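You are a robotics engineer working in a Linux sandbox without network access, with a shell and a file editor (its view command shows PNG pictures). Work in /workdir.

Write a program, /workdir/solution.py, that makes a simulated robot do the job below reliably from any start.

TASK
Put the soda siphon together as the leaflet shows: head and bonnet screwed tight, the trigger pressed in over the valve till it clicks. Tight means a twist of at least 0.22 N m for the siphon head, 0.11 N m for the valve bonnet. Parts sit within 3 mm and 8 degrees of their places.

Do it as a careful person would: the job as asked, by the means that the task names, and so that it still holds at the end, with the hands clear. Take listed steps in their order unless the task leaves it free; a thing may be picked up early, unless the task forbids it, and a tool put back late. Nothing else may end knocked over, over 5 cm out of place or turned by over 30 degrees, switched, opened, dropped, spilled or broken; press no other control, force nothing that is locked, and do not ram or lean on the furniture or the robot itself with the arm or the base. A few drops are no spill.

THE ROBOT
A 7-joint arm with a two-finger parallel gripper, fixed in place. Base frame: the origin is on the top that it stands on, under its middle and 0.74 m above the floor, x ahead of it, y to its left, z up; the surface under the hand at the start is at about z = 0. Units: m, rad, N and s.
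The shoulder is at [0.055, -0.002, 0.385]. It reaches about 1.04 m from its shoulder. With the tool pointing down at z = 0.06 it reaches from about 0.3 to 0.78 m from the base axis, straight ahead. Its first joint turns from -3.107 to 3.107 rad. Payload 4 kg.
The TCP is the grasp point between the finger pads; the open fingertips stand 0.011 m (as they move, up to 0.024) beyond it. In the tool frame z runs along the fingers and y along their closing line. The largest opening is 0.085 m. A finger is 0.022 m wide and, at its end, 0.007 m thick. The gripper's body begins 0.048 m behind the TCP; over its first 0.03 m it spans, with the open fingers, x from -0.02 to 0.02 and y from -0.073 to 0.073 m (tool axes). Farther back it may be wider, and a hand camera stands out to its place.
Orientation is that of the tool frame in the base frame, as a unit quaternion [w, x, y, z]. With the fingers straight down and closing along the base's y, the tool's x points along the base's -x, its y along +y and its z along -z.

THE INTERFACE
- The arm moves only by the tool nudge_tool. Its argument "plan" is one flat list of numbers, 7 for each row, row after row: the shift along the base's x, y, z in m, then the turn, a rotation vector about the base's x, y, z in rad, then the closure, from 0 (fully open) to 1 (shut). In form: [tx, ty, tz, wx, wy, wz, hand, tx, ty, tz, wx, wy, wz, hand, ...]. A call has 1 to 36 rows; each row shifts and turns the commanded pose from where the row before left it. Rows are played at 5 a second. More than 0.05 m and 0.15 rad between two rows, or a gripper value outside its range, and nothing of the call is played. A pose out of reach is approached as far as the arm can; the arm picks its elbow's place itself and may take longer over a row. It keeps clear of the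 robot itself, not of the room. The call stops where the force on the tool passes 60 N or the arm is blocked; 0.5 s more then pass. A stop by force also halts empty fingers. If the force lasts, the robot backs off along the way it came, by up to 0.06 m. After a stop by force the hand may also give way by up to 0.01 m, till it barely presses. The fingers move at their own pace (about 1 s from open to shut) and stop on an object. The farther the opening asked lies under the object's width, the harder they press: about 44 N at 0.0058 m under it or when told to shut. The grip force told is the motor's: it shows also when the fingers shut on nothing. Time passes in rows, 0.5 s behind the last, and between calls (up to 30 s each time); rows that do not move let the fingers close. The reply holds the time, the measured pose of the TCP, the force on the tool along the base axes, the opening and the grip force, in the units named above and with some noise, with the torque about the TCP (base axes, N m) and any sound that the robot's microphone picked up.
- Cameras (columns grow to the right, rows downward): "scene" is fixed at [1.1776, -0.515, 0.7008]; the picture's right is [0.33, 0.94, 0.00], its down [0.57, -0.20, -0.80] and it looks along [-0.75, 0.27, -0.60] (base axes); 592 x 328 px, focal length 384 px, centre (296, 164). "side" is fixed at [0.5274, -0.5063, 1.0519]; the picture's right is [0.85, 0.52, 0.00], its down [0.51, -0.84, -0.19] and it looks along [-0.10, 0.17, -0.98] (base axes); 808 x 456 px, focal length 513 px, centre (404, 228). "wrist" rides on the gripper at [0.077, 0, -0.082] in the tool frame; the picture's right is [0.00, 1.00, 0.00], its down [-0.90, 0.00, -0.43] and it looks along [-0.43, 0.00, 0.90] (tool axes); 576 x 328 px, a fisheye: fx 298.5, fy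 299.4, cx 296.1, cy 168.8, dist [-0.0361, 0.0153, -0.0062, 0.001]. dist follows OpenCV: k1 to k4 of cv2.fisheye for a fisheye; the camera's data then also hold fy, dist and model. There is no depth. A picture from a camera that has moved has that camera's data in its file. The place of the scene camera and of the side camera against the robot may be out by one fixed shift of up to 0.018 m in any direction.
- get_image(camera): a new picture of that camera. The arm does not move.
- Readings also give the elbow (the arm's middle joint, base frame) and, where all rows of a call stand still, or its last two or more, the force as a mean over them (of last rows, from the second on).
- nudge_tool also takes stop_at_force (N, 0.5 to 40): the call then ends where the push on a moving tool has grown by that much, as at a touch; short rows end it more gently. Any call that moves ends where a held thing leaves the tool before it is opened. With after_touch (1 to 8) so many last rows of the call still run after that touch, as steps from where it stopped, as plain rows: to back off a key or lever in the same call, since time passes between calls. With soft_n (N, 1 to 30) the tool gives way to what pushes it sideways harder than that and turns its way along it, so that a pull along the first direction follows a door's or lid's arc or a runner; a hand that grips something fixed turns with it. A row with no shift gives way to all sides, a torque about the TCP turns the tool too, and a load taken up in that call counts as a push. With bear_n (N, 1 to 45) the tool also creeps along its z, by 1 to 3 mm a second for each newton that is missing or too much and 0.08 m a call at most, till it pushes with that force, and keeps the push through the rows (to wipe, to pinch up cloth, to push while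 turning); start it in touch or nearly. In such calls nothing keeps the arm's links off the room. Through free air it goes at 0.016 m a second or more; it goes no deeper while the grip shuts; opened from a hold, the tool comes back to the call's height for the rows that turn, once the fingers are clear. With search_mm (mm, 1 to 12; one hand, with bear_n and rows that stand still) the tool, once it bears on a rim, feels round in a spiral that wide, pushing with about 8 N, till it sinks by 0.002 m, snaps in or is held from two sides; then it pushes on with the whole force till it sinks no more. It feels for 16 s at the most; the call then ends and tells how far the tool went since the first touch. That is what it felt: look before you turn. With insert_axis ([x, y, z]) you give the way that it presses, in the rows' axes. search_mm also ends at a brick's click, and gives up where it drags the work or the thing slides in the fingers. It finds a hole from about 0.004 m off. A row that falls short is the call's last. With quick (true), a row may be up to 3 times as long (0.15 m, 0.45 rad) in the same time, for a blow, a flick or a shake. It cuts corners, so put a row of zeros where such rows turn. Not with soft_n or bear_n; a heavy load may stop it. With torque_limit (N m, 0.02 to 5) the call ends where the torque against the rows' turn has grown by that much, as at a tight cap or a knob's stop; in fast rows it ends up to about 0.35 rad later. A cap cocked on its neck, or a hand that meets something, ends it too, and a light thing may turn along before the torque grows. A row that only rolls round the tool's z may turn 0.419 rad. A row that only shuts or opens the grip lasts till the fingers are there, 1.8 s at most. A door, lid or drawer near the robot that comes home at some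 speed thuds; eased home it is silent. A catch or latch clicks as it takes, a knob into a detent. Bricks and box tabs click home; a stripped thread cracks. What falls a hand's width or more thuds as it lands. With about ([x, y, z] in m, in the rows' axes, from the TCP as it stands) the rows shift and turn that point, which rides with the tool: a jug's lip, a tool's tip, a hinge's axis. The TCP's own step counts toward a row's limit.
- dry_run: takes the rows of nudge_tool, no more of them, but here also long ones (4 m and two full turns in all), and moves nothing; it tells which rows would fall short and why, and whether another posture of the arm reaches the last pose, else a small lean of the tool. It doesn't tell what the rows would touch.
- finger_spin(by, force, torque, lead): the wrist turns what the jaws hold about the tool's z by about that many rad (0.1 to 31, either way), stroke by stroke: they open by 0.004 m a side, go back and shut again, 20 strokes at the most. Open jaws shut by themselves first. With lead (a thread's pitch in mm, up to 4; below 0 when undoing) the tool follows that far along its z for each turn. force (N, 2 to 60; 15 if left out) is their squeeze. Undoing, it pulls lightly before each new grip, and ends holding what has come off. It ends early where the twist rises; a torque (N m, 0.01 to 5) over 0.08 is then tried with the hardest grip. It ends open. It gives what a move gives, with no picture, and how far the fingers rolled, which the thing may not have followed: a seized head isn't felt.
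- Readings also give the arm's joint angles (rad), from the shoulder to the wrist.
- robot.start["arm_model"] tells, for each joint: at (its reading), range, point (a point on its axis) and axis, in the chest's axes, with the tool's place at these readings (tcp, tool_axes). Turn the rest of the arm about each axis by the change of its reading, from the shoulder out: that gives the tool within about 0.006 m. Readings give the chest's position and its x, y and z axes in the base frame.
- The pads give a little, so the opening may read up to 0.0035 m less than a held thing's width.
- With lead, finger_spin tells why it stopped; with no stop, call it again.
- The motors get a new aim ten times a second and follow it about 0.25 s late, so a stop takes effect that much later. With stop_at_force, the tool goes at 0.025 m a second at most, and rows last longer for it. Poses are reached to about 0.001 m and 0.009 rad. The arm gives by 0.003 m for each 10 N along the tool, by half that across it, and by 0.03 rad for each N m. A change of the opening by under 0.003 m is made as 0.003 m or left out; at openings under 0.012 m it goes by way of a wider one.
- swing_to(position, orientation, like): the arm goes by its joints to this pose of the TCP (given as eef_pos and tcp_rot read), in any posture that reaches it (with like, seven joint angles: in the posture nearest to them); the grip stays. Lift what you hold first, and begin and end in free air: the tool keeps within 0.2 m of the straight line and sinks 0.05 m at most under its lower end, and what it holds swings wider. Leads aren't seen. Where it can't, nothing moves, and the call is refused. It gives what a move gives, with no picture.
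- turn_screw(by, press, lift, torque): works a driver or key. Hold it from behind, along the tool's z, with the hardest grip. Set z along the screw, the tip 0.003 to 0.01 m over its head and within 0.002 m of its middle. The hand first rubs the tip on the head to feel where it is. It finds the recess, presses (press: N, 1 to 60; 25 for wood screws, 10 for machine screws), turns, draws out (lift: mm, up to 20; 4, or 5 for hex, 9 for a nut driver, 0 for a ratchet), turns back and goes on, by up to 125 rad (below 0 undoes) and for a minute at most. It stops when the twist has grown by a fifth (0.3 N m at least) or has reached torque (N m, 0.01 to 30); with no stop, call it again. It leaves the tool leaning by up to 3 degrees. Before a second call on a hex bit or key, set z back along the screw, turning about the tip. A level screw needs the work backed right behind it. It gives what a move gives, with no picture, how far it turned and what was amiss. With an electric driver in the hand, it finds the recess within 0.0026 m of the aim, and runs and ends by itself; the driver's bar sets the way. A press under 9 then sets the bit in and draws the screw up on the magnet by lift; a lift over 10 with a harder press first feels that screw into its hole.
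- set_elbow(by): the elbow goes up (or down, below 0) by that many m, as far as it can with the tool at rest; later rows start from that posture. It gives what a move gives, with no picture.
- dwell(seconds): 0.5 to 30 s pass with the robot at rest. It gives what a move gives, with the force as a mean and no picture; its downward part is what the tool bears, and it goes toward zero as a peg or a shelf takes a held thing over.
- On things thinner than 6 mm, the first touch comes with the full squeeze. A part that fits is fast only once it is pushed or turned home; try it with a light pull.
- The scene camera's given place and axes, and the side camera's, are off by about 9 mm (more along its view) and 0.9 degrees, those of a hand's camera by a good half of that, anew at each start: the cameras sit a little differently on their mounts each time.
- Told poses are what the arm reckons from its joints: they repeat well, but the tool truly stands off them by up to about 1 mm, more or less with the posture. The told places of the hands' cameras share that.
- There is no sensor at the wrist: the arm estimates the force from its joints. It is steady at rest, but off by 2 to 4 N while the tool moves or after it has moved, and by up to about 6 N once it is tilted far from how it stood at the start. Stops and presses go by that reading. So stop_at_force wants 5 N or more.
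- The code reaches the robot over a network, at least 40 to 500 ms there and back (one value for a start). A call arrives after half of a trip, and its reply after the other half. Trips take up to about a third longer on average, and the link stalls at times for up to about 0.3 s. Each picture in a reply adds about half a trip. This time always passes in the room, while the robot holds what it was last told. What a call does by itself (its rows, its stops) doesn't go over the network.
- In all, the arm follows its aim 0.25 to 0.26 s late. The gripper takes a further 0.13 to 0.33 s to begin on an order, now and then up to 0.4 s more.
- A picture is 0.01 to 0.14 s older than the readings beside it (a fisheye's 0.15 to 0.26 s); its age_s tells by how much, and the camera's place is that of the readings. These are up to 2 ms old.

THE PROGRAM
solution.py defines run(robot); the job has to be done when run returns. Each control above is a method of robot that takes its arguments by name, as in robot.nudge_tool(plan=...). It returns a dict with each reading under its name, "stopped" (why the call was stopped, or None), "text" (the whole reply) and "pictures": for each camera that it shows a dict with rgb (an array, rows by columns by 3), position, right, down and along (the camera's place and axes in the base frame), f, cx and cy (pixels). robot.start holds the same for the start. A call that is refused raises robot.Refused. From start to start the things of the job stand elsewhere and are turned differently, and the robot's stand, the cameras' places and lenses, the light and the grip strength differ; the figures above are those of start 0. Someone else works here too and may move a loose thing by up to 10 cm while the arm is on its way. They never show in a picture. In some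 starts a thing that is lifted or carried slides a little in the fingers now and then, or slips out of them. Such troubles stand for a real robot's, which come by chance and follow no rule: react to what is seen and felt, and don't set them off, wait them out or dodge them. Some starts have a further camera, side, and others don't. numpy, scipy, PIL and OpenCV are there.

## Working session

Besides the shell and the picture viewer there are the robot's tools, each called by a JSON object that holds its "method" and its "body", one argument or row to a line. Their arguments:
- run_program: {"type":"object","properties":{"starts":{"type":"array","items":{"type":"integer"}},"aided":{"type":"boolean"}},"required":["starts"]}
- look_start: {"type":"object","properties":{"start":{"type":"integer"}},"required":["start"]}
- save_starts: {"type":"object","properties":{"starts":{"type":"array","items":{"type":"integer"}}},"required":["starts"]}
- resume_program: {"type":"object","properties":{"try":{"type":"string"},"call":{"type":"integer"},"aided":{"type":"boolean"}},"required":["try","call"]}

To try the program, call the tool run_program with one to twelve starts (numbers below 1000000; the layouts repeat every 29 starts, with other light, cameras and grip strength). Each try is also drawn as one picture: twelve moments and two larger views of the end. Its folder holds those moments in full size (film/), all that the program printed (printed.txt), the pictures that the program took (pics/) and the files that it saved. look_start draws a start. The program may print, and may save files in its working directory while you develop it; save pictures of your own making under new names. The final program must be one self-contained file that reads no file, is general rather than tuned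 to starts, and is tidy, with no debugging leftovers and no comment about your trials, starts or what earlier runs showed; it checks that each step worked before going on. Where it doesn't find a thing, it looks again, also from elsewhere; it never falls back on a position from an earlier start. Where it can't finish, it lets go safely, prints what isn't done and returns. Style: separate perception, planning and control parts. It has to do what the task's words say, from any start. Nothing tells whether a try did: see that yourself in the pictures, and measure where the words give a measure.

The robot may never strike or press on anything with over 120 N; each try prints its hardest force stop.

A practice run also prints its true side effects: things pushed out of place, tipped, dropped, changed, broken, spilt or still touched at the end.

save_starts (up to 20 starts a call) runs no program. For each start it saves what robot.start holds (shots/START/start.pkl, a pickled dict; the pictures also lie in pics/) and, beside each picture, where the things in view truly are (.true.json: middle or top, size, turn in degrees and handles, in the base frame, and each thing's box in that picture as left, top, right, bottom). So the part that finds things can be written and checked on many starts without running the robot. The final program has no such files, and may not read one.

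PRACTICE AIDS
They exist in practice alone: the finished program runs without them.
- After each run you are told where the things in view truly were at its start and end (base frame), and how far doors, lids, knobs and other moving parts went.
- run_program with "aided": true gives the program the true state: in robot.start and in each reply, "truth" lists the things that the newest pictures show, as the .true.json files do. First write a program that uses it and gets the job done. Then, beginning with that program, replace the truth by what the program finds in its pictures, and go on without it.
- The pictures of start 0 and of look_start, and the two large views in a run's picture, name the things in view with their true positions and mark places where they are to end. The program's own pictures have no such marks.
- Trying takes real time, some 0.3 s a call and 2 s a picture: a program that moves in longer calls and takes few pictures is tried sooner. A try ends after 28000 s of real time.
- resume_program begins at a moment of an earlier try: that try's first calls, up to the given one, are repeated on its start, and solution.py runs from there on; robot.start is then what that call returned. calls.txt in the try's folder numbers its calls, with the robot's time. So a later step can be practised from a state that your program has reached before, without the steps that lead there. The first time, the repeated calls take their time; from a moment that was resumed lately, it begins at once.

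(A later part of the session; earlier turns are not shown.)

View /workdir/tmp/m1.png

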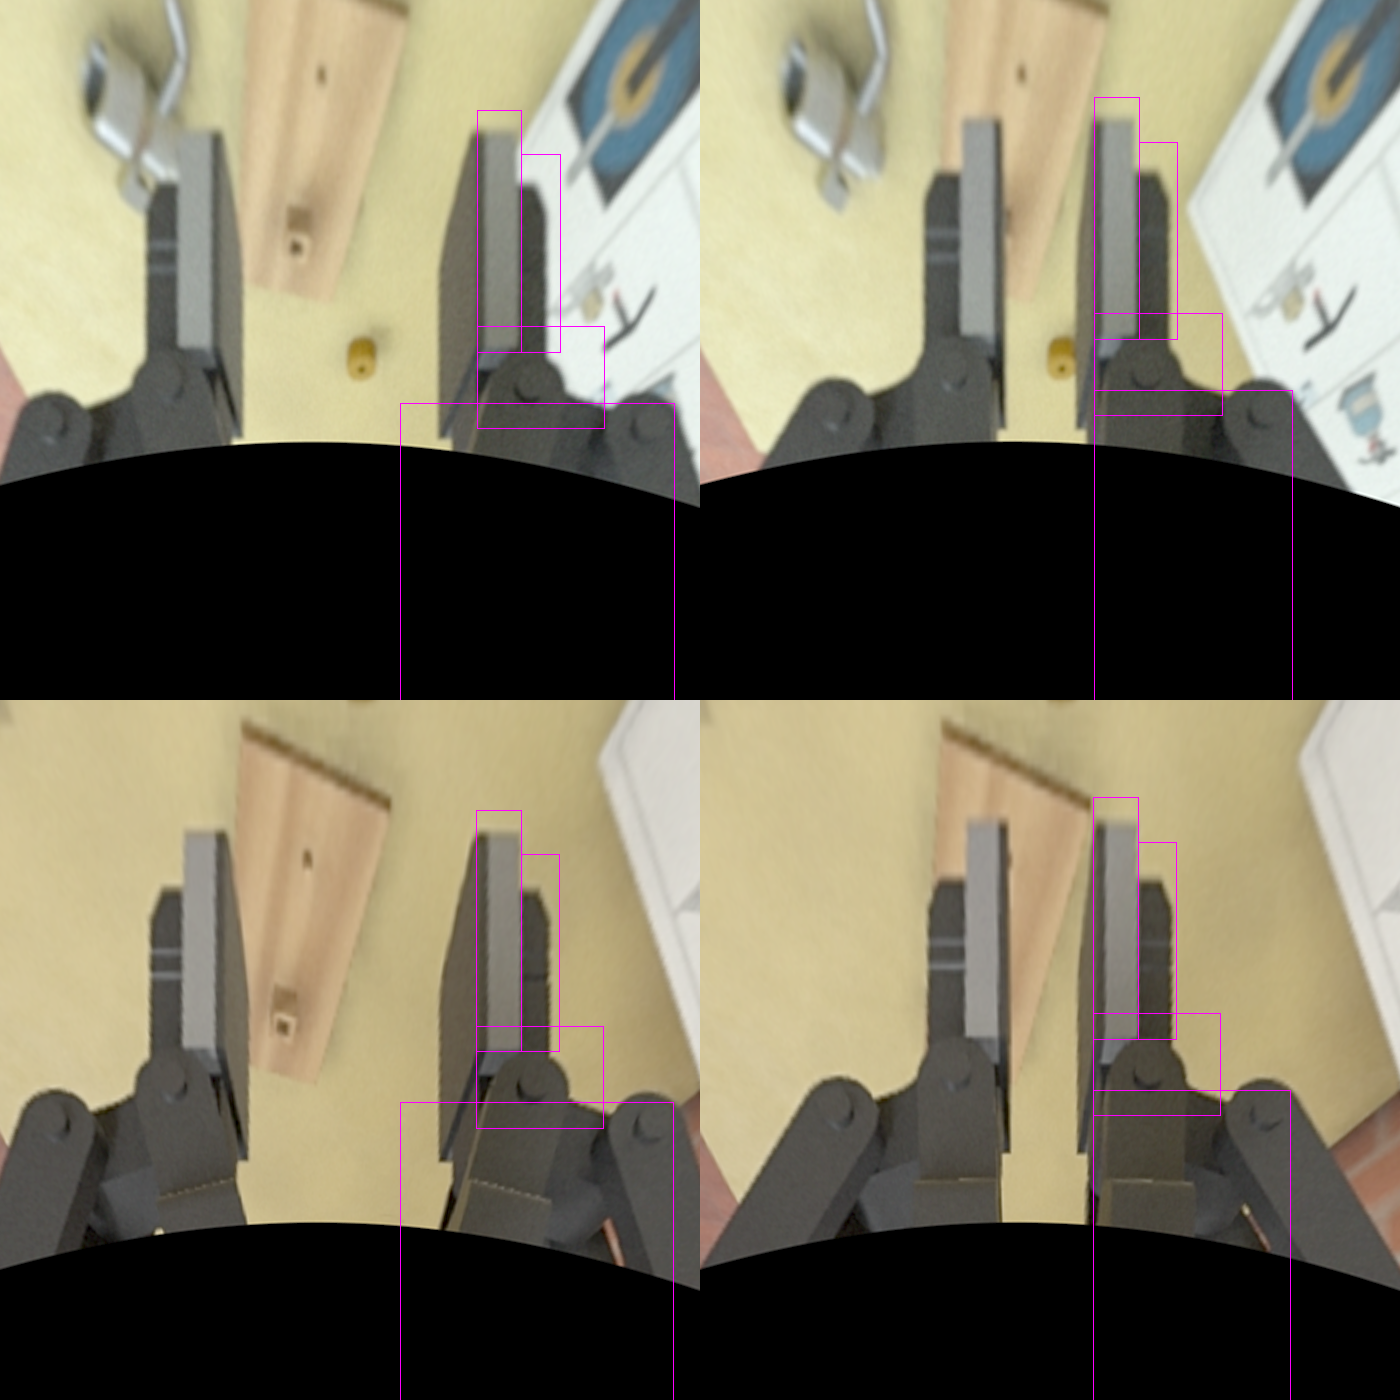

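```bash
cd /workdir && cat dev/base.py; ls runs/024_start8 runs/020_start8 runs/012_start8; for r in 012 014 016 018 020 022 023 024; do echo == $r; tail -n 8 runs/${r}_start8/printed.txt | cut -c1-330; done
```

```text
from kin import *
class A:
    def __init__(s,robot):
        s.r=robot; s.last=robot.start; s.p=np.array(robot.start['eef_pos']); s.R=q2R(robot.start['tcp_rot']); s.g=0
        s.k=Kin(robot.start) if 'arm_model' in robot.start else Kin(pickle.load(open('/workdir/shots/0/start.pkl','rb')))
        s.log=[]
    @property
    def q(s): return np.array(s.last['joint angles'])
    def go(s,p,R=None,g=None,v=0.04,**kw):
        if R is None: R=s.R
        if g is not None: s.g=g
        p=np.array(p,float); d=p-s.p; w=logR(R@s.R.T)
        n=int(max(1,np.ceil(np.linalg.norm(d)/v),np.ceil(np.linalg.norm(w)/0.13)))
        plan=(list(d/n)+list(w/n)+[s.g])*n+[0,0,0,0,0,0,s.g]*(0 if kw else 2)
        s.last=s.r.nudge_tool(plan=[float(x) for x in plan],**kw); s.p=p; s.R=R
        if 'left the tool' in str(s.last['stopped']): s.save(); raise RuntimeError('lost '+str(s.last['eef_pos']))
        e=np.array(s.last['eef_pos'])-p
        if np.abs(e).max()>0.003 or s.last['stopped']: (kw or print('err',np.round(e,4),str(s.last['stopped'])[:80]))
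        return s.last
    def swing(s,p,R,like=None):
        kw={} if like is None else {'like':[float(x) for x in like]}
        s.last=s.r.swing_to(position=[float(x) for x in p],orientation=R2q(R),**kw); s.p=np.array(p,float); s.R=R
        print('swing',np.round(np.array(s.last['eef_pos'])-p,4),s.last['joint angles'],like if like is None else np.round(like,2),s.last['clock'])
    def pic(s,cam='wrist',tag=''):
        r=s.r.get_image(camera=cam); d=r['pictures'][cam]
        s.log.append(dict(tag=tag,cam=cam,pic=d,state={k:v for k,v in s.last.items() if k!='pictures'},truth=r.get('truth')))
        return d
    def save(s): pickle.dump(s.log,open('log.pkl','wb'))
def yawR(a): return Rz(a)@np.diag([1.,-1,-1])   # tool x (camera side) toward azimuth a
def tip(w): return 0.011+np.sqrt(0.0571**2-(w/2-0.0049)**2)-0.043
def G(w): return float(np.clip(1-w/0.085,0,1))
def show(r,tag=''):
    print(tag,*[r.get(k) for k in ('clock','eef_pos','contact_force','wrist_torque','width','grip_force')],[l.replace("the commanded pose now lies on the row's line, as far along as the tool got",'').replace('the force on the tool changed by as much as was asked','force') for l in r['text'].split('\n') if l.split(':')[0] not in ('clock','eef_pos','tcp_rot','contact_force','mean force','wrist_torque','width','grip_force','joint angles','elbow','chest position','chest axes',"joints allow a turn about the tool's z of")])
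def tr(a,*names):
    a.pic('side','t'); T=a.log[-1]['truth']; a.pic('wrist','t'); T=T+a.log[-1]['truth']; T={t['name']:t for t in T}
    for n in names: print('   T',n,T.get(n) and [T[n][k] for k in('centre','yaw','tilt','foot_top_z')])
    return T
def sync(a):
    a.p=np.array(a.last['eef_pos'])
def sols(a,p,R,sw=(0,0.5,-0.5,1,-1)):
    o=[]
    for s in seeds(p,R,sw):
        q,ok=a.k.ik(np.array(p),R,s)
        if ok and np.min(np.minimum(q-a.k.lim[:,0],a.k.lim[:,1]-q))>0.1: o.append(q)
    return o
def fine(a,p,n=3,verbose=False):
    p=np.array(p,float)
    for i in range(n):
        e=p-np.array(a.last['eef_pos'])
        if verbose: print('   fine',np.round(e*1000,1))
        if np.abs(e).max()<0.00021: break
        a.last=a.r.nudge_tool(plan=[float(x) for x in e]+[0,0,0,a.g])
    a.p=p
runs/012_start8:
calls.txt
film.png
log.pkl
printed.txt
solution.py

runs/020_start8:
calls.txt
film.png
log.pkl
printed.txt
solution.py

runs/024_start8:
calls.txt
film.png
log.pkl
printed.txt
solution.py
== 012
   T valve stem [[0.5, -0.24, 0.2], -1.0, 0, [0.177, 0.223]]
   T valve spring [[0.499, -0.241, 0.276], 66.0, 0, [0.264, 0.288]]
above 330.4 [0.4983, -0.2406, 0.2683] [-0.1, 0.7, 0.3] [-0.15, 0.14, 0.15] 0.0125 18.9 []
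   T valve stem [[0.5, -0.24, 0.2], -1.0, 0, [0.177, 0.223]]
   T valve spring [[0.499, -0.241, 0.245], 66.0, 0, [0.233, 0.257]]
in 336.3 [0.4989, -0.2404, 0.2265] [0.2, 0.7, 0.2] [-0.14, 0.0, -0.03] 0.0125 18.5 []
   T valve stem [[0.5, -0.24, 0.2], -1.0, 0, [0.177, 0.223]]
   T valve spring [[0.499, -0.24, 0.203], 66.0, 0, [0.191, 0.215]]
== 014
   T valve spring None
   T valve bonnet [[0.5, -0.24, 0.205], 167.0, 0, [0.194, 0.216]]
   T siphon head [[0.495, -0.23, 0.172], 115.0, 0, [0.143, 0.201]]
spin 447.5 [0.5, -0.2411, 0.2215] [0.9, 0.1, -0.7] [-0.28, 0.12, -0.07] 0.048 0.1 ['fingers rolled: 7.994', 'strokes: 4']
   T valve stem [[0.5, -0.241, 0.2], -12.0, 0, [0.177, 0.223]]
   T valve spring None
   T valve bonnet [[0.5, -0.24, 0.203], 68.0, 0, [0.192, 0.214]]
   T siphon head [[0.495, -0.23, 0.172], 115.0, 0, [0.143, 0.201]]
== 016
14 -127.5 90.0 -1.0 0 [0.31, 0.0, 1.63] 0.0324 -1.304 None []
15 -132.1 86.0 -1.0 0 [0.19, -0.14, 1.95] 0.0328 -1.375 None []
16 -136.8 82.0 -1.0 0 [0.06, -0.11, 2.45] 0.0331 -1.442 None []
17 -141.1 79.0 -1.0 0 [-0.14, -0.31, 2.69] 0.0343 -1.501 None []
18 -146.1 77.0 -1.0 0 [-0.97, -0.12, 2.87] 0.0363 -1.574 None []
19 -150.5 74.0 -1.0 0 [-0.47, -0.19, 3.18] 0.0378 -1.641 None []
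20 -155.2 71.0 -1.0 0 [-0.14, -0.23, 3.41] 0.0398 -1.712 None []
21 -159.6 68.0 -1.0 0 [-0.29, -0.34, 3.71] 0.0413 -1.777 None []
== 018
above 531.5 [0.4868, -0.276, 0.2373] [1.3, -0.2, 0.3] [-0.29, -0.18, 0.07] 0.0 30.9 []
   T siphon trigger [[0.514, -0.347, 0.007], 52.0, 90, [0.0, 0.014]]
   T siphon head [[0.498, -0.229, 0.172], 100.0, 0, [0.143, 0.201]]
want [ 0.50642498 -0.27673789  0.2285    ]
in 534.9 [0.4868, -0.276, 0.219] [1.6, -0.4, 1.3] [-0.25, 0.06, 0.14] 0.0 31.1 []
   T siphon trigger [[0.514, -0.347, 0.007], 52.0, 90, [0.0, 0.014]]
   T siphon head [[0.498, -0.229, 0.172], 100.0, 0, [0.143, 0.201]]
   T siphon bottle [[0.5, -0.24, 0.078], -1.0, 0, [0.0, 0.155]]
== 020
above 537.8 [0.4859, -0.2765, 0.2386] [2.1, -0.2, -0.3] [-0.36, -0.08, -0.02] 0.0 31.2 []
   T siphon trigger [[0.525, -0.339, 0.007], 50.0, 90, [0.0, 0.014]]
   T siphon head [[0.498, -0.229, 0.172], 100.0, 0, [0.143, 0.201]]
want [ 0.50642498 -0.27673789  0.2285    ]
in 541.1 [0.4857, -0.2764, 0.2207] [1.5, -1.5, 0.6] [-0.29, 0.09, 0.24] 0.0 30.6 []
   T siphon trigger [[0.525, -0.339, 0.007], 50.0, 90, [0.0, 0.014]]
   T siphon head [[0.498, -0.229, 0.172], 100.0, 0, [0.143, 0.201]]
   T siphon bottle [[0.5, -0.24, 0.078], -1.0, 0, [0.0, 0.155]]
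== 022
    s.last=s.r.swing_to(position=[float(x) for x in p],orientation=R2q(R),**kw); s.p=np.array(p,float); s.R=R
           ~~~~~~~~~~~~^^^^^^^^^^^^^^^^^^^^^^^^^^^^^^^^^^^^^^^^^^^^^^^^^^^^^^^^
           ~~~~~~~~~~~~^^
Refused: it found no way there; nothing moved
== 023
above 538.9 [0.4862, -0.2764, 0.232] [2.0, 0.0, -0.2] [-0.37, -0.07, 0.21] 0.0082 38.3 []
   T siphon trigger [[0.507, -0.276, 0.23], 100.0, 0, [0.202, 0.257]]
   T siphon head [[0.498, -0.229, 0.172], 100.0, 0, [0.143, 0.201]]
want [ 0.50642498 -0.27673789  0.2285    ]
in 542.6 [0.4852, -0.2765, 0.2177] [2.4, 0.7, -0.4] [-0.4, -0.05, 0.09] 0.0082 39.0 ['stopped in row 10: force; ']
   T siphon trigger [[0.506, -0.276, 0.216], 100.0, 1, [0.188, 0.243]]
   T siphon head [[0.498, -0.229, 0.172], 100.0, 0, [0.143, 0.201]]
   T siphon bottle [[0.5, -0.24, 0.078], -1.0, 0, [0.0, 0.155]]
== 024
search 546.7 [0.4846, -0.2764, 0.21] [1.4, -0.2, 1.2] [-0.36, -0.01, 0.18] 0.0082 38.8 ['the tool went since the first touch: [-0.0007, -0.0002, -0.0077]', 'stopped in row 10: it sank and bears again, or is held from two sides; the commanded pose is now the measured one']
   T siphon trigger [[0.506, -0.275, 0.208], 101.0, 1, [0.18, 0.236]]
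   T siphon bottle [[0.5, -0.24, 0.078], 0.0, 0, [0.0, 0.155]]
bear 551.0 [0.4853, -0.2763, 0.2078] [-2.7, 2.3, 23.9] [-0.38, -0.26, 0.15] 0.0082 39.1 ['heard: snap']
   T siphon trigger [[0.506, -0.275, 0.206], 101.0, 0, [0.179, 0.234]]
   T siphon bottle [[0.5, -0.241, 0.078], 0.0, 0, [0.0, 0.155]]
```

```bash
cd /workdir && for r in 007 008 009 010 011 013 014 015 024; do echo "== $r"; sed -n '/^def run/,$p' runs/${r}_start8/solution.py | cut -c1-260 | head -32; done 2>&1 | head -210
```

```text
== 007
def run(robot):
    a=A(robot); a.g=G(0.045); B=np.array([.5,-.24,0])
    a.go([B[0],B[1],0.3],g=G(0.056))
    Rh=Rot.from_euler('ZYX',[-43,11,99.5],degrees=True).as_matrix(); ph=np.array([.495,-.365,.016])-Rh@[0.0105,0,0.029]
    al=np.radians(70); z=-np.array([0,np.sin(al),np.cos(al)]); y=np.array([1,0,0.]); Rg=np.c_[np.cross(y,z),y,z]; pg=np.array([0,0,0.011])-z*0.010
    p=ph+Rh@pg; R=Rh@Rg
    a.swing(p-0.1*R[:,2]+[0,0,0.1],R,sols(a,p-0.1*R[:,2]+[0,0,0.1],R)[0])
    a.go(p-0.05*R[:,2]); a.pic('wrist','pre')
    show(a.go(p,stop_at_force=6,v=0.005),'at'); a.pic('wrist','pre')
    show(a.go(p,g=1),'grip'); a.pic('wrist','held'); tr(a,'siphon head')
    show(a.go(p+[0,0,0.25]),'lift'); a.pic('wrist','held')
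    Rf=Rz(np.radians(120)); p=B+[0,0,0.2]+Rf@pg; R=Rf@Rg
    a.swing(p+[0,0,0.1],R,sols(a,p+[0,0,0.1],R)[0]); show(a.last)
    a.go(p); tr(a,'siphon head')
    a.go(p-[0,0,0.02]); tr(a,'siphon head')
    show(a.go(p-[0,0,0.06],stop_at_force=6,v=0.003),'set'); sync(a); tr(a,'siphon head','neck seal','dip tube')
    a.pic('scene')
    a.save()
== 008
def run(robot):
    a=A(robot); a.g=1; B=np.array([.5,-.24,0])
    show(a.go(a.p,g=G(0.056)),'open'); tr(a,'siphon head')
    a.go(a.p-0.06*a.R[:,2]); tr(a,'siphon head')
    a.go(a.p+[0,0,0.12])
    R=yawR(np.radians(115-180)); a.swing(B+[0,0,0.32],R,sols(a,B+[0,0,0.32],R)[0])
    a.go(B+[0,0,0.25],g=G(0.042)); T=tr(a,'siphon head'); z0=T['siphon head']['centre'][2]-0.029
    R=yawR(np.radians(T['siphon head']['yaw']+180))
    a.go(B+[0,0,0.25],R)
    show(a.go(B+[0,0,z0+0.034+0.024],stop_at_force=6,v=0.005),'at')
    show(a.go(a.p,g=1),'grip'); tr(a,'siphon head')
    print(a.q)
    for i in range(6):
        r=robot.nudge_tool(plan=[0,0,0,0,0,-0.13,1]*4,bear_n=6,torque_limit=0.4); a.last=r; show(r,'turn'); print(a.q); tr(a,'siphon head')
        if r['stopped']: break
    a.save()
== 009
def run(robot):
    a=A(robot)
    T={t['name']:np.array(t['centre']) for t in robot.start['truth']}
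    P=T['dip tube']; B=T['siphon bottle']*[1,1,0]
    a.swing([0.3,-0.3,0.3],yawR(-0.9),like=[-0.9,0.6,0,1.4,0,1.1,0])
    a.go([P[0],P[1],0.26],g=G(0.04))
    a.go([P[0],P[1],0.132+0.024]); a.go(a.p,g=G(0.006)); a.go([P[0],P[1],0.33]); a.go([B[0],B[1],0.33],yawR(-0.45))
    a.go([B[0],B[1],0.2],stop_at_force=6,v=0.005); a.go([B[0],B[1],0.17],stop_at_force=6,v=0.002); sync(a)
    a.go(a.p,g=G(0.03)); a.go([a.p[0],a.p[1],0.26],g=G(0.045))
    P=T['neck seal']
    a.go([P[0],P[1],0.26],yawR(-0.3)); a.go([P[0],P[1],0.0235+0.024]); a.go(a.p,g=G(0.024)); a.go([P[0],P[1],0.26])
    a.go([B[0],B[1],0.26],yawR(-0.45)); a.go([B[0],B[1],0.2]); show(a.go([B[0],B[1],0.17],stop_at_force=6,v=0.002),'in'); sync(a)
    a.go(a.p,g=G(0.045)); a.go([B[0],B[1],0.21]); a.go(a.p,g=G(0.0165))
    show(a.go([B[0],B[1],0.18],stop_at_force=8,v=0.003),'press'); sync(a); a.go([B[0],B[1],0.3],g=G(0.056))
    Rh=Rot.from_euler('ZYX',[-25,11,99.5],degrees=True).as_matrix(); ph=np.array([.453,-.408,.016])-Rh@[0.0105,0,0.029]
    al=np.radians(70); z=-np.array([0,np.sin(al),np.cos(al)]); y=np.array([1,0,0.]); Rg=np.c_[np.cross(y,z),y,z]; pg=np.array([0,0,0.011])-z*0.008
    p=ph+Rh@pg; R=Rh@Rg
    a.swing(p-0.1*R[:,2]+[0,0,0.1],R,sols(a,p-0.1*R[:,2]+[0,0,0.1],R)[0])
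    a.go(p-0.05*R[:,2]); a.pic('wrist','pre')
    show(a.go(p,stop_at_force=6,v=0.005),'at'); a.pic('wrist','pre')
    show(a.go(p,g=G(0.036)),'grip'); a.pic('wrist','held'); tr(a,'siphon head')
    for h in (0.02,0.1,0.25):
        show(a.go(p+[0,0,h],v=0.02),'lift'); tr(a,'siphon head')
    Rf=Rz(np.radians(120)); p=B+[0,0,0.2]+Rf@pg; R=Rf@Rg
    a.swing(p+[0,0,0.1],R,sols(a,p+[0,0,0.1],R)[0]); show(a.last)
    a.go(p); tr(a,'siphon head')
    a.go(p-[0,0,0.02]); tr(a,'siphon head')
    show(a.go(p-[0,0,0.06],stop_at_force=6,v=0.003),'set'); sync(a); tr(a,'siphon head')
    show(a.go(a.p,g=G(0.056)),'open'); tr(a,'siphon head')
    a.go(a.p-0.06*a.R[:,2]); tr(a,'siphon head')
    a.go(a.p+[0,0,0.12])
    R=yawR(np.radians(115-180)); a.swing(B+[0,0,0.32],R,sols(a,B+[0,0,0.32],R)[0])
== 010
def run(robot):
    a=A(robot); a.g=1; B=np.array([.5,-.24,0]); done=False
    for k in range(6):
        a.R=q2R(a.last['tcp_rot']); sync(a); p=a.p.copy()
        a.go(p,g=G(0.042)); a.go(p+[0,0,0.03]); a.go(a.p,Rz(np.pi/2)@a.R); a.go(a.p,Rz(np.pi/2)@a.R); a.go(p); show(a.go(p,g=1),'grip')
        for i in range(3):
            r=robot.nudge_tool(plan=[0,0,0,0,0,-np.pi/24,1]*8,bear_n=6,torque_limit=0.3); a.last=r; show(r,'turn'); 
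            if r['stopped']: done=True; break
        tr(a,'siphon head')
        if done: break
    show(robot.dwell(seconds=1))
    a.R=q2R(a.last['tcp_rot']); sync(a); p=a.p.copy()
    show(a.go(p,g=G(0.042))); a.go(p+[0,0,0.03]); tr(a,'siphon head')
    for yw in (-2.5,-1.5,-0.5,0.5,1.5):
        a.go(B+[0,0,0.25],yawR(yw)); a.pic('wrist','head')
    a.save()
== 011
def run(robot):
    a=A(robot); a.g=G(0.03); B=np.array([.5,-.24,0]); Z=np.array([0,0,1.])
    def pick(P,ztip,wo,wc,yaw):
        a.go([a.p[0],a.p[1],0.3],g=G(wo)); a.go([P[0],P[1],0.3],yawR(yaw)); a.go([P[0],P[1],ztip+0.06]); a.pic('wrist','pre'); a.go([P[0],P[1],ztip+0.0242]); fine(a,a.p,4,True)
        show(a.go(a.p,g=G(wc)),'grip'); a.pic('wrist','held'); show(a.go([P[0],P[1],0.3],v=0.03),'lift'); a.go(B+0.3*Z,yawR(-1.1),v=0.03)
    a.go(B+0.3*Z,yawR(0))
    pick([0.351,-0.321],0.012+0.032,0.03,0.0,-0.8)
    a.go(B+(0.201+0.032+0.0242+0.004)*Z); fine(a,a.p,4,True); a.pic('wrist','above')
    show(a.go(B+0.226*Z,stop_at_force=6,v=0.002),'in'); sync(a); tr(a,'valve stem')
    a.go(a.p,g=G(0.02)); a.go(a.p+0.03*Z); tr(a,'valve stem')
    pick([0.676,-0.377],0.012,0.035,0.010,-0.5)
    a.go(B+(0.228+0.012+0.0242+0.004)*Z); fine(a,a.p,4,True); a.pic('wrist','above')
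    show(a.go(B+0.227*Z,stop_at_force=6,v=0.002),'in'); sync(a); tr(a,'valve stem','valve spring')
    a.go(a.p,g=G(0.03)); a.go(a.p+0.03*Z); tr(a,'valve stem','valve spring')
    pick([0.608,-0.193],0.006,0.05,0.026,0)
    a.go(B+(0.228+0.006+0.0235+0.004)*Z); fine(a,a.p,4,True); a.pic('wrist','above')
    show(a.go(B+0.22*Z,stop_at_force=6,v=0.002),'in'); sync(a); tr(a,'valve stem','valve spring','valve bonnet')
    a.save()
== 013
def run(robot):
    a=A(robot); a.g=G(0.03); B=np.array([.4995,-.2403,0]); Z=np.array([0,0,1.])
    a.p=B+0.227*Z; a.R=yawR(-1.1)
    a.go(a.p,g=G(0.022)); a.go(a.p+0.03*Z); tr(a,'valve stem','valve spring')
    def pick(P,ztip,wo,wc,yaw):
        a.go([a.p[0],a.p[1],0.28],g=G(wo)); a.go([P[0],P[1],0.28],yawR(yaw)); a.go([P[0],P[1],ztip+0.06]); a.pic('wrist','pre'); a.go([P[0],P[1],ztip+0.0235],v=0.01); 
        show(a.go(a.p,g=G(wc)),'grip'); a.pic('wrist','held'); show(a.go([P[0],P[1],0.28],v=0.03),'lift');  a.go(B+0.28*Z,yawR(-1.1),v=0.03)
    pick([0.608,-0.193],0.006,0.05,0.026,0)
    a.go(B+(0.228+0.006+0.0235+0.004)*Z,v=0.01); a.pic('wrist','above')
    show(a.go(B+0.22*Z,stop_at_force=6,v=0.002),'in'); sync(a); tr(a,'valve stem','valve spring','valve bonnet')
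    for i in range(2):
        r=robot.finger_spin(by=8,force=15,torque=0.13,lead=1.5); a.last=r; show(r,'spin'); print({k:v for k,v in r.items() if k not in('text','pictures')}); tr(a,'valve stem','valve spring','valve bonnet','siphon head')
    a.save()
== 014
def run(robot):
    a=A(robot); a.g=G(0.03); B=np.array([.4995,-.2403,0]); Z=np.array([0,0,1.])
    a.p=B+0.227*Z; a.R=yawR(-1.1)
    a.go(a.p,g=G(0.022)); a.go(a.p+0.03*Z); tr(a,'valve stem','valve spring')
    def pick(P,ztip,wo,wc,yaw):
        a.go([a.p[0],a.p[1],0.28],g=G(wo)); a.go([P[0],P[1],0.28],yawR(yaw)); a.go([P[0],P[1],ztip+0.06]); a.pic('wrist','pre'); a.go([P[0],P[1],ztip+0.0235],v=0.01); 
        show(a.go(a.p,g=G(wc)),'grip'); a.pic('wrist','held'); show(a.go([P[0],P[1],0.28],v=0.03),'lift');  a.go(B+0.28*Z,yawR(-1.1),v=0.03)
    pick([0.608,-0.193],0.006,0.05,0.026,0)
    a.go(B+(0.228+0.006+0.0235+0.004)*Z,v=0.01); a.pic('wrist','above')
    show(a.go(B+0.22*Z,stop_at_force=6,v=0.002),'in'); sync(a); tr(a,'valve stem','valve spring','valve bonnet')
    for i in range(2):
        r=robot.finger_spin(by=8,force=15,torque=0.13,lead=1.5); a.last=r; show(r,'spin'); tr(a,'valve stem','valve spring','valve bonnet','siphon head')
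    a.save()
== 015
def run(robot):
    a=A(robot); a.g=G(0.048); B=np.array([.4995,-.2403,0]); Z=np.array([0,0,1.])
    for i in range(3):
        r=robot.finger_spin(by=8,force=15,torque=0.15,lead=1.25); a.last=r; show(r,'spin'); tr(a,'valve stem','valve bonnet','siphon head','siphon bottle')
    a.save()
== 024
def run(robot):
    a=A(robot); a.g=1; Z=np.array([0,0,1.]); d=np.radians
    r=robot.nudge_tool(plan=[0,0,0,0,0,0,1]*10,bear_n=10,search_mm=3,insert_axis=[0,0,-1]); a.last=r; show(r,'search'); tr(a,'siphon trigger','siphon bottle')
    r=robot.nudge_tool(plan=[0,0,0,0,0,0,1]*15,bear_n=25,insert_axis=[0,0,-1]); a.last=r; show(r,'bear'); tr(a,'siphon trigger','siphon bottle')
    a.save()
```

```bash
cd /workdir && for r in 009 010 015 016; do echo "== $r"; cat runs/${r}_start8/printed.txt | cut -c1-250 | tail -n 36; done; sed -n '/^def run/,$p' runs/016_start8/solution.py | cut -c1-260 | head
```

```text
== 009
at 68.4 [0.4516, -0.3928, 0.0283] [-0.9, -0.9, 1.3] [-0.17, -0.05, 0.09] 0.0566 0.1 []
grip 71.3 [0.4524, -0.3934, 0.029] [0.7, -1.1, 2.5] [-0.1, 0.09, 0.08] 0.0417 22.8 []
   T siphon head [[0.455, -0.408, 0.016], -24.0, 100, [-0.022, 0.054]]
lift 73.8 [0.4516, -0.3924, 0.0472] [0.2, 0.0, -2.1] [-0.2, 0.05, 0.08] 0.0417 23.0 []
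   T siphon head [[0.454, -0.407, 0.034], -24.0, 100, [-0.004, 0.072]]
lift 76.4 [0.4512, -0.3923, 0.1275] [0.5, 0.5, -3.5] [-0.25, 0.18, -0.06] 0.0417 22.7 []
   T siphon head [[0.454, -0.407, 0.114], -24.0, 100, [0.076, 0.152]]
lift 79.8 [0.4514, -0.3922, 0.278] [-0.2, -1.1, -2.5] [0.07, 0.03, -0.05] 0.0417 22.5 []
   T siphon head [[0.454, -0.407, 0.264], -24.0, 100, [0.226, 0.302]]
swing [ 0.0001 -0.0003 -0.    ] [-1.122, 0.731, 0.021, 1.922, -1.332, 1.312, -0.504] [-1.14  0.73  0.    1.92 -1.33  1.31 -0.51] 91.3
 91.3 [0.4936, -0.2441, 0.3137] [1.9, -0.4, -2.5] [-0.19, -0.03, 0.2] 0.0417 22.4 []
   T siphon head [[0.496, -0.229, 0.228], 116.0, 0, [0.199, 0.257]]
   T siphon head [[0.496, -0.229, 0.209], 116.0, 0, [0.18, 0.238]]
set 98.9 [0.493, -0.244, 0.1629] [1.9, -0.7, 1.0] [-0.42, 0.03, 0.3] 0.0417 22.7 ['stopped in row 13: force; ']
   T siphon head [[0.495, -0.23, 0.178], 116.0, 0, [0.149, 0.207]]
open 101.2 [0.493, -0.244, 0.1628] [2.3, -0.7, 0.1] [-0.4, 0.08, 0.3] 0.0562 0.1 []
   T siphon head [[0.495, -0.23, 0.178], 116.0, 0, [0.149, 0.207]]
   T siphon head [[0.495, -0.23, 0.178], 116.0, 0, [0.149, 0.207]]
swing [-0.0002 -0.0007 -0.0003] [-0.476, 0.522, 0.047, 1.44, -0.028, 1.178, -0.606] [-0.5   0.52  0.    1.44 -0.    1.18 -0.63] 110.5
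   T siphon head [[0.495, -0.23, 0.178], 116.0, 0, [0.149, 0.207]]
at 116.5 [0.5001, -0.2404, 0.2065] [1.7, -0.4, 0.9] [-0.12, 0.31, 0.17] 0.0421 0.1 []
grip 118.4 [0.5, -0.2402, 0.2069] [1.5, -0.5, 1.1] [-0.08, 0.28, 0.16] 0.032 38.7 []
   T siphon head [[0.495, -0.23, 0.178], 116.0, 0, [0.149, 0.207]]
[-0.492  0.661  0.017  1.6   -0.019  0.878 -0.595]
turn 120.5 [0.5, -0.2401, 0.2067] [-0.8, 3.0, 5.4] [-0.53, 0.29, 0.2] 0.032 38.6 []
   T siphon head [[0.501, -0.229, 0.178], 86.0, 0, [0.149, 0.207]]
turn 122.7 [0.5, -0.2401, 0.2065] [-1.0, 1.4, 4.9] [-0.24, 0.2, 0.06] 0.032 39.0 []
   T siphon head [[0.506, -0.23, 0.177], 56.0, 0, [0.148, 0.206]]
turn 124.9 [0.5, -0.2402, 0.2063] [-1.1, 0.0, 4.8] [-0.08, 0.19, 0.11] 0.032 38.8 []
   T siphon head [[0.51, -0.235, 0.177], 26.0, 0, [0.148, 0.206]]
turn 127.0 [0.5, -0.2402, 0.206] [-1.5, 1.7, 6.9] [-0.21, 0.23, 0.2] 0.032 38.3 []
   T siphon head [[0.511, -0.241, 0.177], -4.0, 0, [0.148, 0.206]]
turn 129.2 [0.5001, -0.2402, 0.206] [-1.8, 2.1, 7.9] [-0.25, 0.22, 0.07] 0.032 38.3 []
   T siphon head [[0.51, -0.246, 0.177], -34.0, 0, [0.148, 0.206]]
turn 131.4 [0.5001, -0.2403, 0.2057] [-1.3, 1.5, 5.5] [-0.39, 0.18, 0.14] 0.032 38.7 []
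   T siphon head [[0.505, -0.25, 0.177], -63.0, 0, [0.148, 0.206]]
== 010
err [-0.0003 -0.0002 -0.0034] None
err [-0.0004  0.0002 -0.0034] None
err [-0.0007  0.0005 -0.0034] None
grip 190.8 [0.5002, -0.24, 0.1981] [0.9, 1.2, 6.1] [-0.02, 0.37, -0.01] 0.032 38.8 []
turn 193.1 [0.5003, -0.2401, 0.1978] [-0.5, 0.4, 7.8] [0.0, 0.25, -0.01] 0.032 38.8 []
turn 195.4 [0.5003, -0.2403, 0.1976] [-0.6, 0.5, 5.7] [-0.3, 0.09, 0.09] 0.032 39.2 []
turn 197.8 [0.5002, -0.2403, 0.1973] [1.4, 0.0, 6.2] [-0.18, 0.46, -0.18] 0.032 38.6 []
   T siphon head [[0.495, -0.23, 0.174], 117.0, 0, [0.145, 0.203]]
err [-0.0008  0.0006 -0.0042] None
err [-0.0003  0.0001 -0.0042] None
err [-0.0007  0.0005 -0.0039] None
err [-0.0009  0.0004 -0.0041] None
grip 212.7 [0.4998, -0.2398, 0.197] [0.2, 0.4, 5.7] [0.09, 0.34, -0.08] 0.032 38.1 []
turn 215.0 [0.5001, -0.2399, 0.1967] [1.3, -0.1, 5.8] [-0.02, 0.2, -0.04] 0.032 38.6 []
turn 217.3 [0.5004, -0.2402, 0.1965] [0.8, 1.6, 6.9] [-0.32, 0.54, -0.06] 0.032 38.3 []
turn 219.8 [0.5003, -0.2405, 0.1962] [0.5, 0.8, 7.3] [-0.28, 0.37, 0.02] 0.032 39.2 []
   T siphon head [[0.505, -0.25, 0.173], -62.0, 0, [0.144, 0.202]]
err [-0.0013  0.0006 -0.0031] None
err [-0.0005  0.0005 -0.0032] None
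err [-0.0004  0.0006 -0.0036] None
err [-0.0005  0.0009 -0.0037] None
grip 234.6 [0.5001, -0.2399, 0.1962] [-1.3, 0.7, 5.6] [-0.24, 0.15, 0.15] 0.032 38.4 []
turn 236.9 [0.5004, -0.24, 0.1959] [0.0, 0.7, 4.8] [-0.14, -0.01, 0.05] 0.032 38.7 []
turn 239.3 [0.5005, -0.2403, 0.1955] [0.9, 1.0, 5.9] [-0.07, 0.24, 0.02] 0.032 38.6 []
turn 241.6 [0.5002, -0.2405, 0.1952] [1.1, 0.9, 7.1] [-0.1, 0.36, -0.02] 0.032 38.8 []
   T siphon head [[0.495, -0.23, 0.172], 118.0, 0, [0.143, 0.201]]
err [-0.0013  0.0007 -0.0034] None
err [-0.0008  0.0004 -0.0034] None
err [-0.0012  0.0003 -0.0032] None
err [-0.0007  0.0004 -0.0036] None
grip 256.5 [0.4999, -0.2402, 0.1953] [-0.1, 2.1, 4.6] [-0.21, 0.09, -0.02] 0.032 38.6 []
turn 257.8 [0.5, -0.2406, 0.1953] [0.4, 1.0, -0.7] [-0.35, 0.32, -0.05] 0.0312 38.8 ['stopped in row 4: the torque grew by the amount asked; the commanded pose is now the measured one']
   T siphon head [[0.495, -0.23, 0.172], 115.0, 0, [0.143, 0.201]]
 260.2 [0.5, -0.2406, 0.1953] [0.6, 0.8, -0.9] [-0.36, 0.31, -0.03] 0.0312 38.4 []
 261.9 [0.5, -0.2406, 0.1953] [0.5, 0.9, -1.4] [-0.35, 0.27, -0.04] 0.0421 0.1 []
   T siphon head [[0.495, -0.23, 0.172], 115.0, 0, [0.143, 0.201]]
== 015
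spin 475.8 [0.4997, -0.2405, 0.2206] [0.5, 0.7, -1.0] [-0.29, 0.11, 0.04] 0.048 0.0 ['fingers rolled: 2.635', 'strokes: 4', 'stopped: the twist at the wrist rose to the torque asked for']
   T valve stem [[0.5, -0.241, 0.2], -22.0, 0, [0.177, 0.223]]
   T valve bonnet [[0.5, -0.24, 0.203], -102.0, 0, [0.192, 0.214]]
   T siphon head [[0.497, -0.23, 0.172], 105.0, 0, [0.143, 0.201]]
   T siphon bottle [[0.5, -0.24, 0.078], -1.0, 0, [0.0, 0.155]]
spin 489.1 [0.4996, -0.2403, 0.2205] [1.2, 1.1, -0.7] [-0.38, 0.15, -0.1] 0.048 0.1 ['fingers rolled: 0.0', 'strokes: 2', 'stopped: the twist at the wrist rose to the torque asked for']
   T valve stem [[0.5, -0.241, 0.2], -25.0, 0, [0.177, 0.223]]
   T valve bonnet [[0.5, -0.24, 0.203], -104.0, 0, [0.192, 0.214]]
   T siphon head [[0.497, -0.229, 0.172], 102.0, 0, [0.143, 0.201]]
   T siphon bottle [[0.5, -0.24, 0.078], -1.0, 0, [0.0, 0.155]]
spin 502.2 [0.4996, -0.2404, 0.2205] [0.7, 0.6, -0.2] [-0.31, 0.19, -0.16] 0.048 0.1 ['fingers rolled: 0.035', 'strokes: 2', 'stopped: the twist at the wrist rose to the torque asked for']
   T valve stem [[0.5, -0.241, 0.2], -27.0, 0, [0.177, 0.223]]
   T valve bonnet [[0.5, -0.24, 0.203], -106.0, 0, [0.192, 0.214]]
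   T siphon head [[0.498, -0.229, 0.172], 100.0, 0, [0.143, 0.201]]
   T siphon bottle [[0.5, -0.24, 0.078], -1.0, 0, [0.0, 0.155]]
== 016
back 259.3 [0.5003, -0.2405, 0.1954] [-0.3, -0.2, -2.2] [-0.27, 0.03, -0.05] 0.0312 38.9 []
   T siphon head [[0.492, -0.233, 0.172], 138.0, 0, [0.143, 0.201]]
0 -58.3 136.0 0.0 0 [-0.37, 0.44, -0.03] 0.0308 -0.311 None []
1 -63.4 131.0 0.0 0 [-0.25, 0.18, -0.03] 0.0308 -0.384 None []
2 -68.7 125.0 0.0 0 [-0.25, 0.22, 0.02] 0.0308 -0.461 None []
3 -73.7 120.0 0.0 0 [-0.07, 0.14, -0.07] 0.0308 -0.532 None []
4 -78.8 115.0 0.0 0 [0.0, 0.37, -0.03] 0.0308 -0.606 None []
5 -84.0 110.0 0.0 0 [-0.2, -0.05, 0.04] 0.0308 -0.681 None []
6 -88.9 107.0 -1.0 0 [-0.21, 0.11, 0.23] 0.0308 -0.749 None []
7 -93.5 103.0 -1.0 0 [-0.26, 0.4, 0.37] 0.0312 -0.819 None []
8 -98.8 101.0 -1.0 0 [-0.41, 0.22, 0.38] 0.0312 -0.894 None []
9 -104.1 101.0 -1.0 0 [-0.33, 0.25, 0.24] 0.0316 -0.972 None []
10 -109.6 101.0 -1.0 0 [-0.26, 0.3, 0.11] 0.032 -1.049 None []
11 -114.1 101.0 -1.0 0 [-0.29, 0.17, 0.57] 0.032 -1.114 None []
12 -118.5 98.0 -1.0 0 [-0.04, 0.12, 0.85] 0.032 -1.175 None []
13 -123.0 95.0 -1.0 0 [-0.43, 0.12, 1.32] 0.0324 -1.241 None []
14 -127.5 90.0 -1.0 0 [0.31, 0.0, 1.63] 0.0324 -1.304 None []
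15 -132.1 86.0 -1.0 0 [0.19, -0.14, 1.95] 0.0328 -1.375 None []
16 -136.8 82.0 -1.0 0 [0.06, -0.11, 2.45] 0.0331 -1.442 None []
17 -141.1 79.0 -1.0 0 [-0.14, -0.31, 2.69] 0.0343 -1.501 None []
18 -146.1 77.0 -1.0 0 [-0.97, -0.12, 2.87] 0.0363 -1.574 None []
19 -150.5 74.0 -1.0 0 [-0.47, -0.19, 3.18] 0.0378 -1.641 None []
20 -155.2 71.0 -1.0 0 [-0.14, -0.23, 3.41] 0.0398 -1.712 None []
21 -159.6 68.0 -1.0 0 [-0.29, -0.34, 3.71] 0.0413 -1.777 None []
def run(robot):
    a=A(robot); a.g=1
    # back off a little, then tighten in small steps
    r=robot.nudge_tool(plan=[0,0,0,0,0,0.1,1]*4); show(r,'back'); tr(a,'siphon head')
    for i in range(22):
        r=robot.nudge_tool(plan=[0,0,0,0,0,-0.03,1]*3+[0,0,0,0,0,0,1]*3); R=q2R(r['tcp_rot'])
        p=robot.get_image(camera='side'); T={t['name']:t for t in p['truth']}
        print(i,round(np.degrees(np.arctan2(R[1,0],R[0,0])),1),T['siphon head']['yaw'],T['siphon bottle']['yaw'],T['siphon bottle']['tilt'],r['wrist_torque'],r['width'],r['joint angles'][6],r['stopped'],[l for l in r['text'].split('\n') if 'sound' in l or 'hea
```

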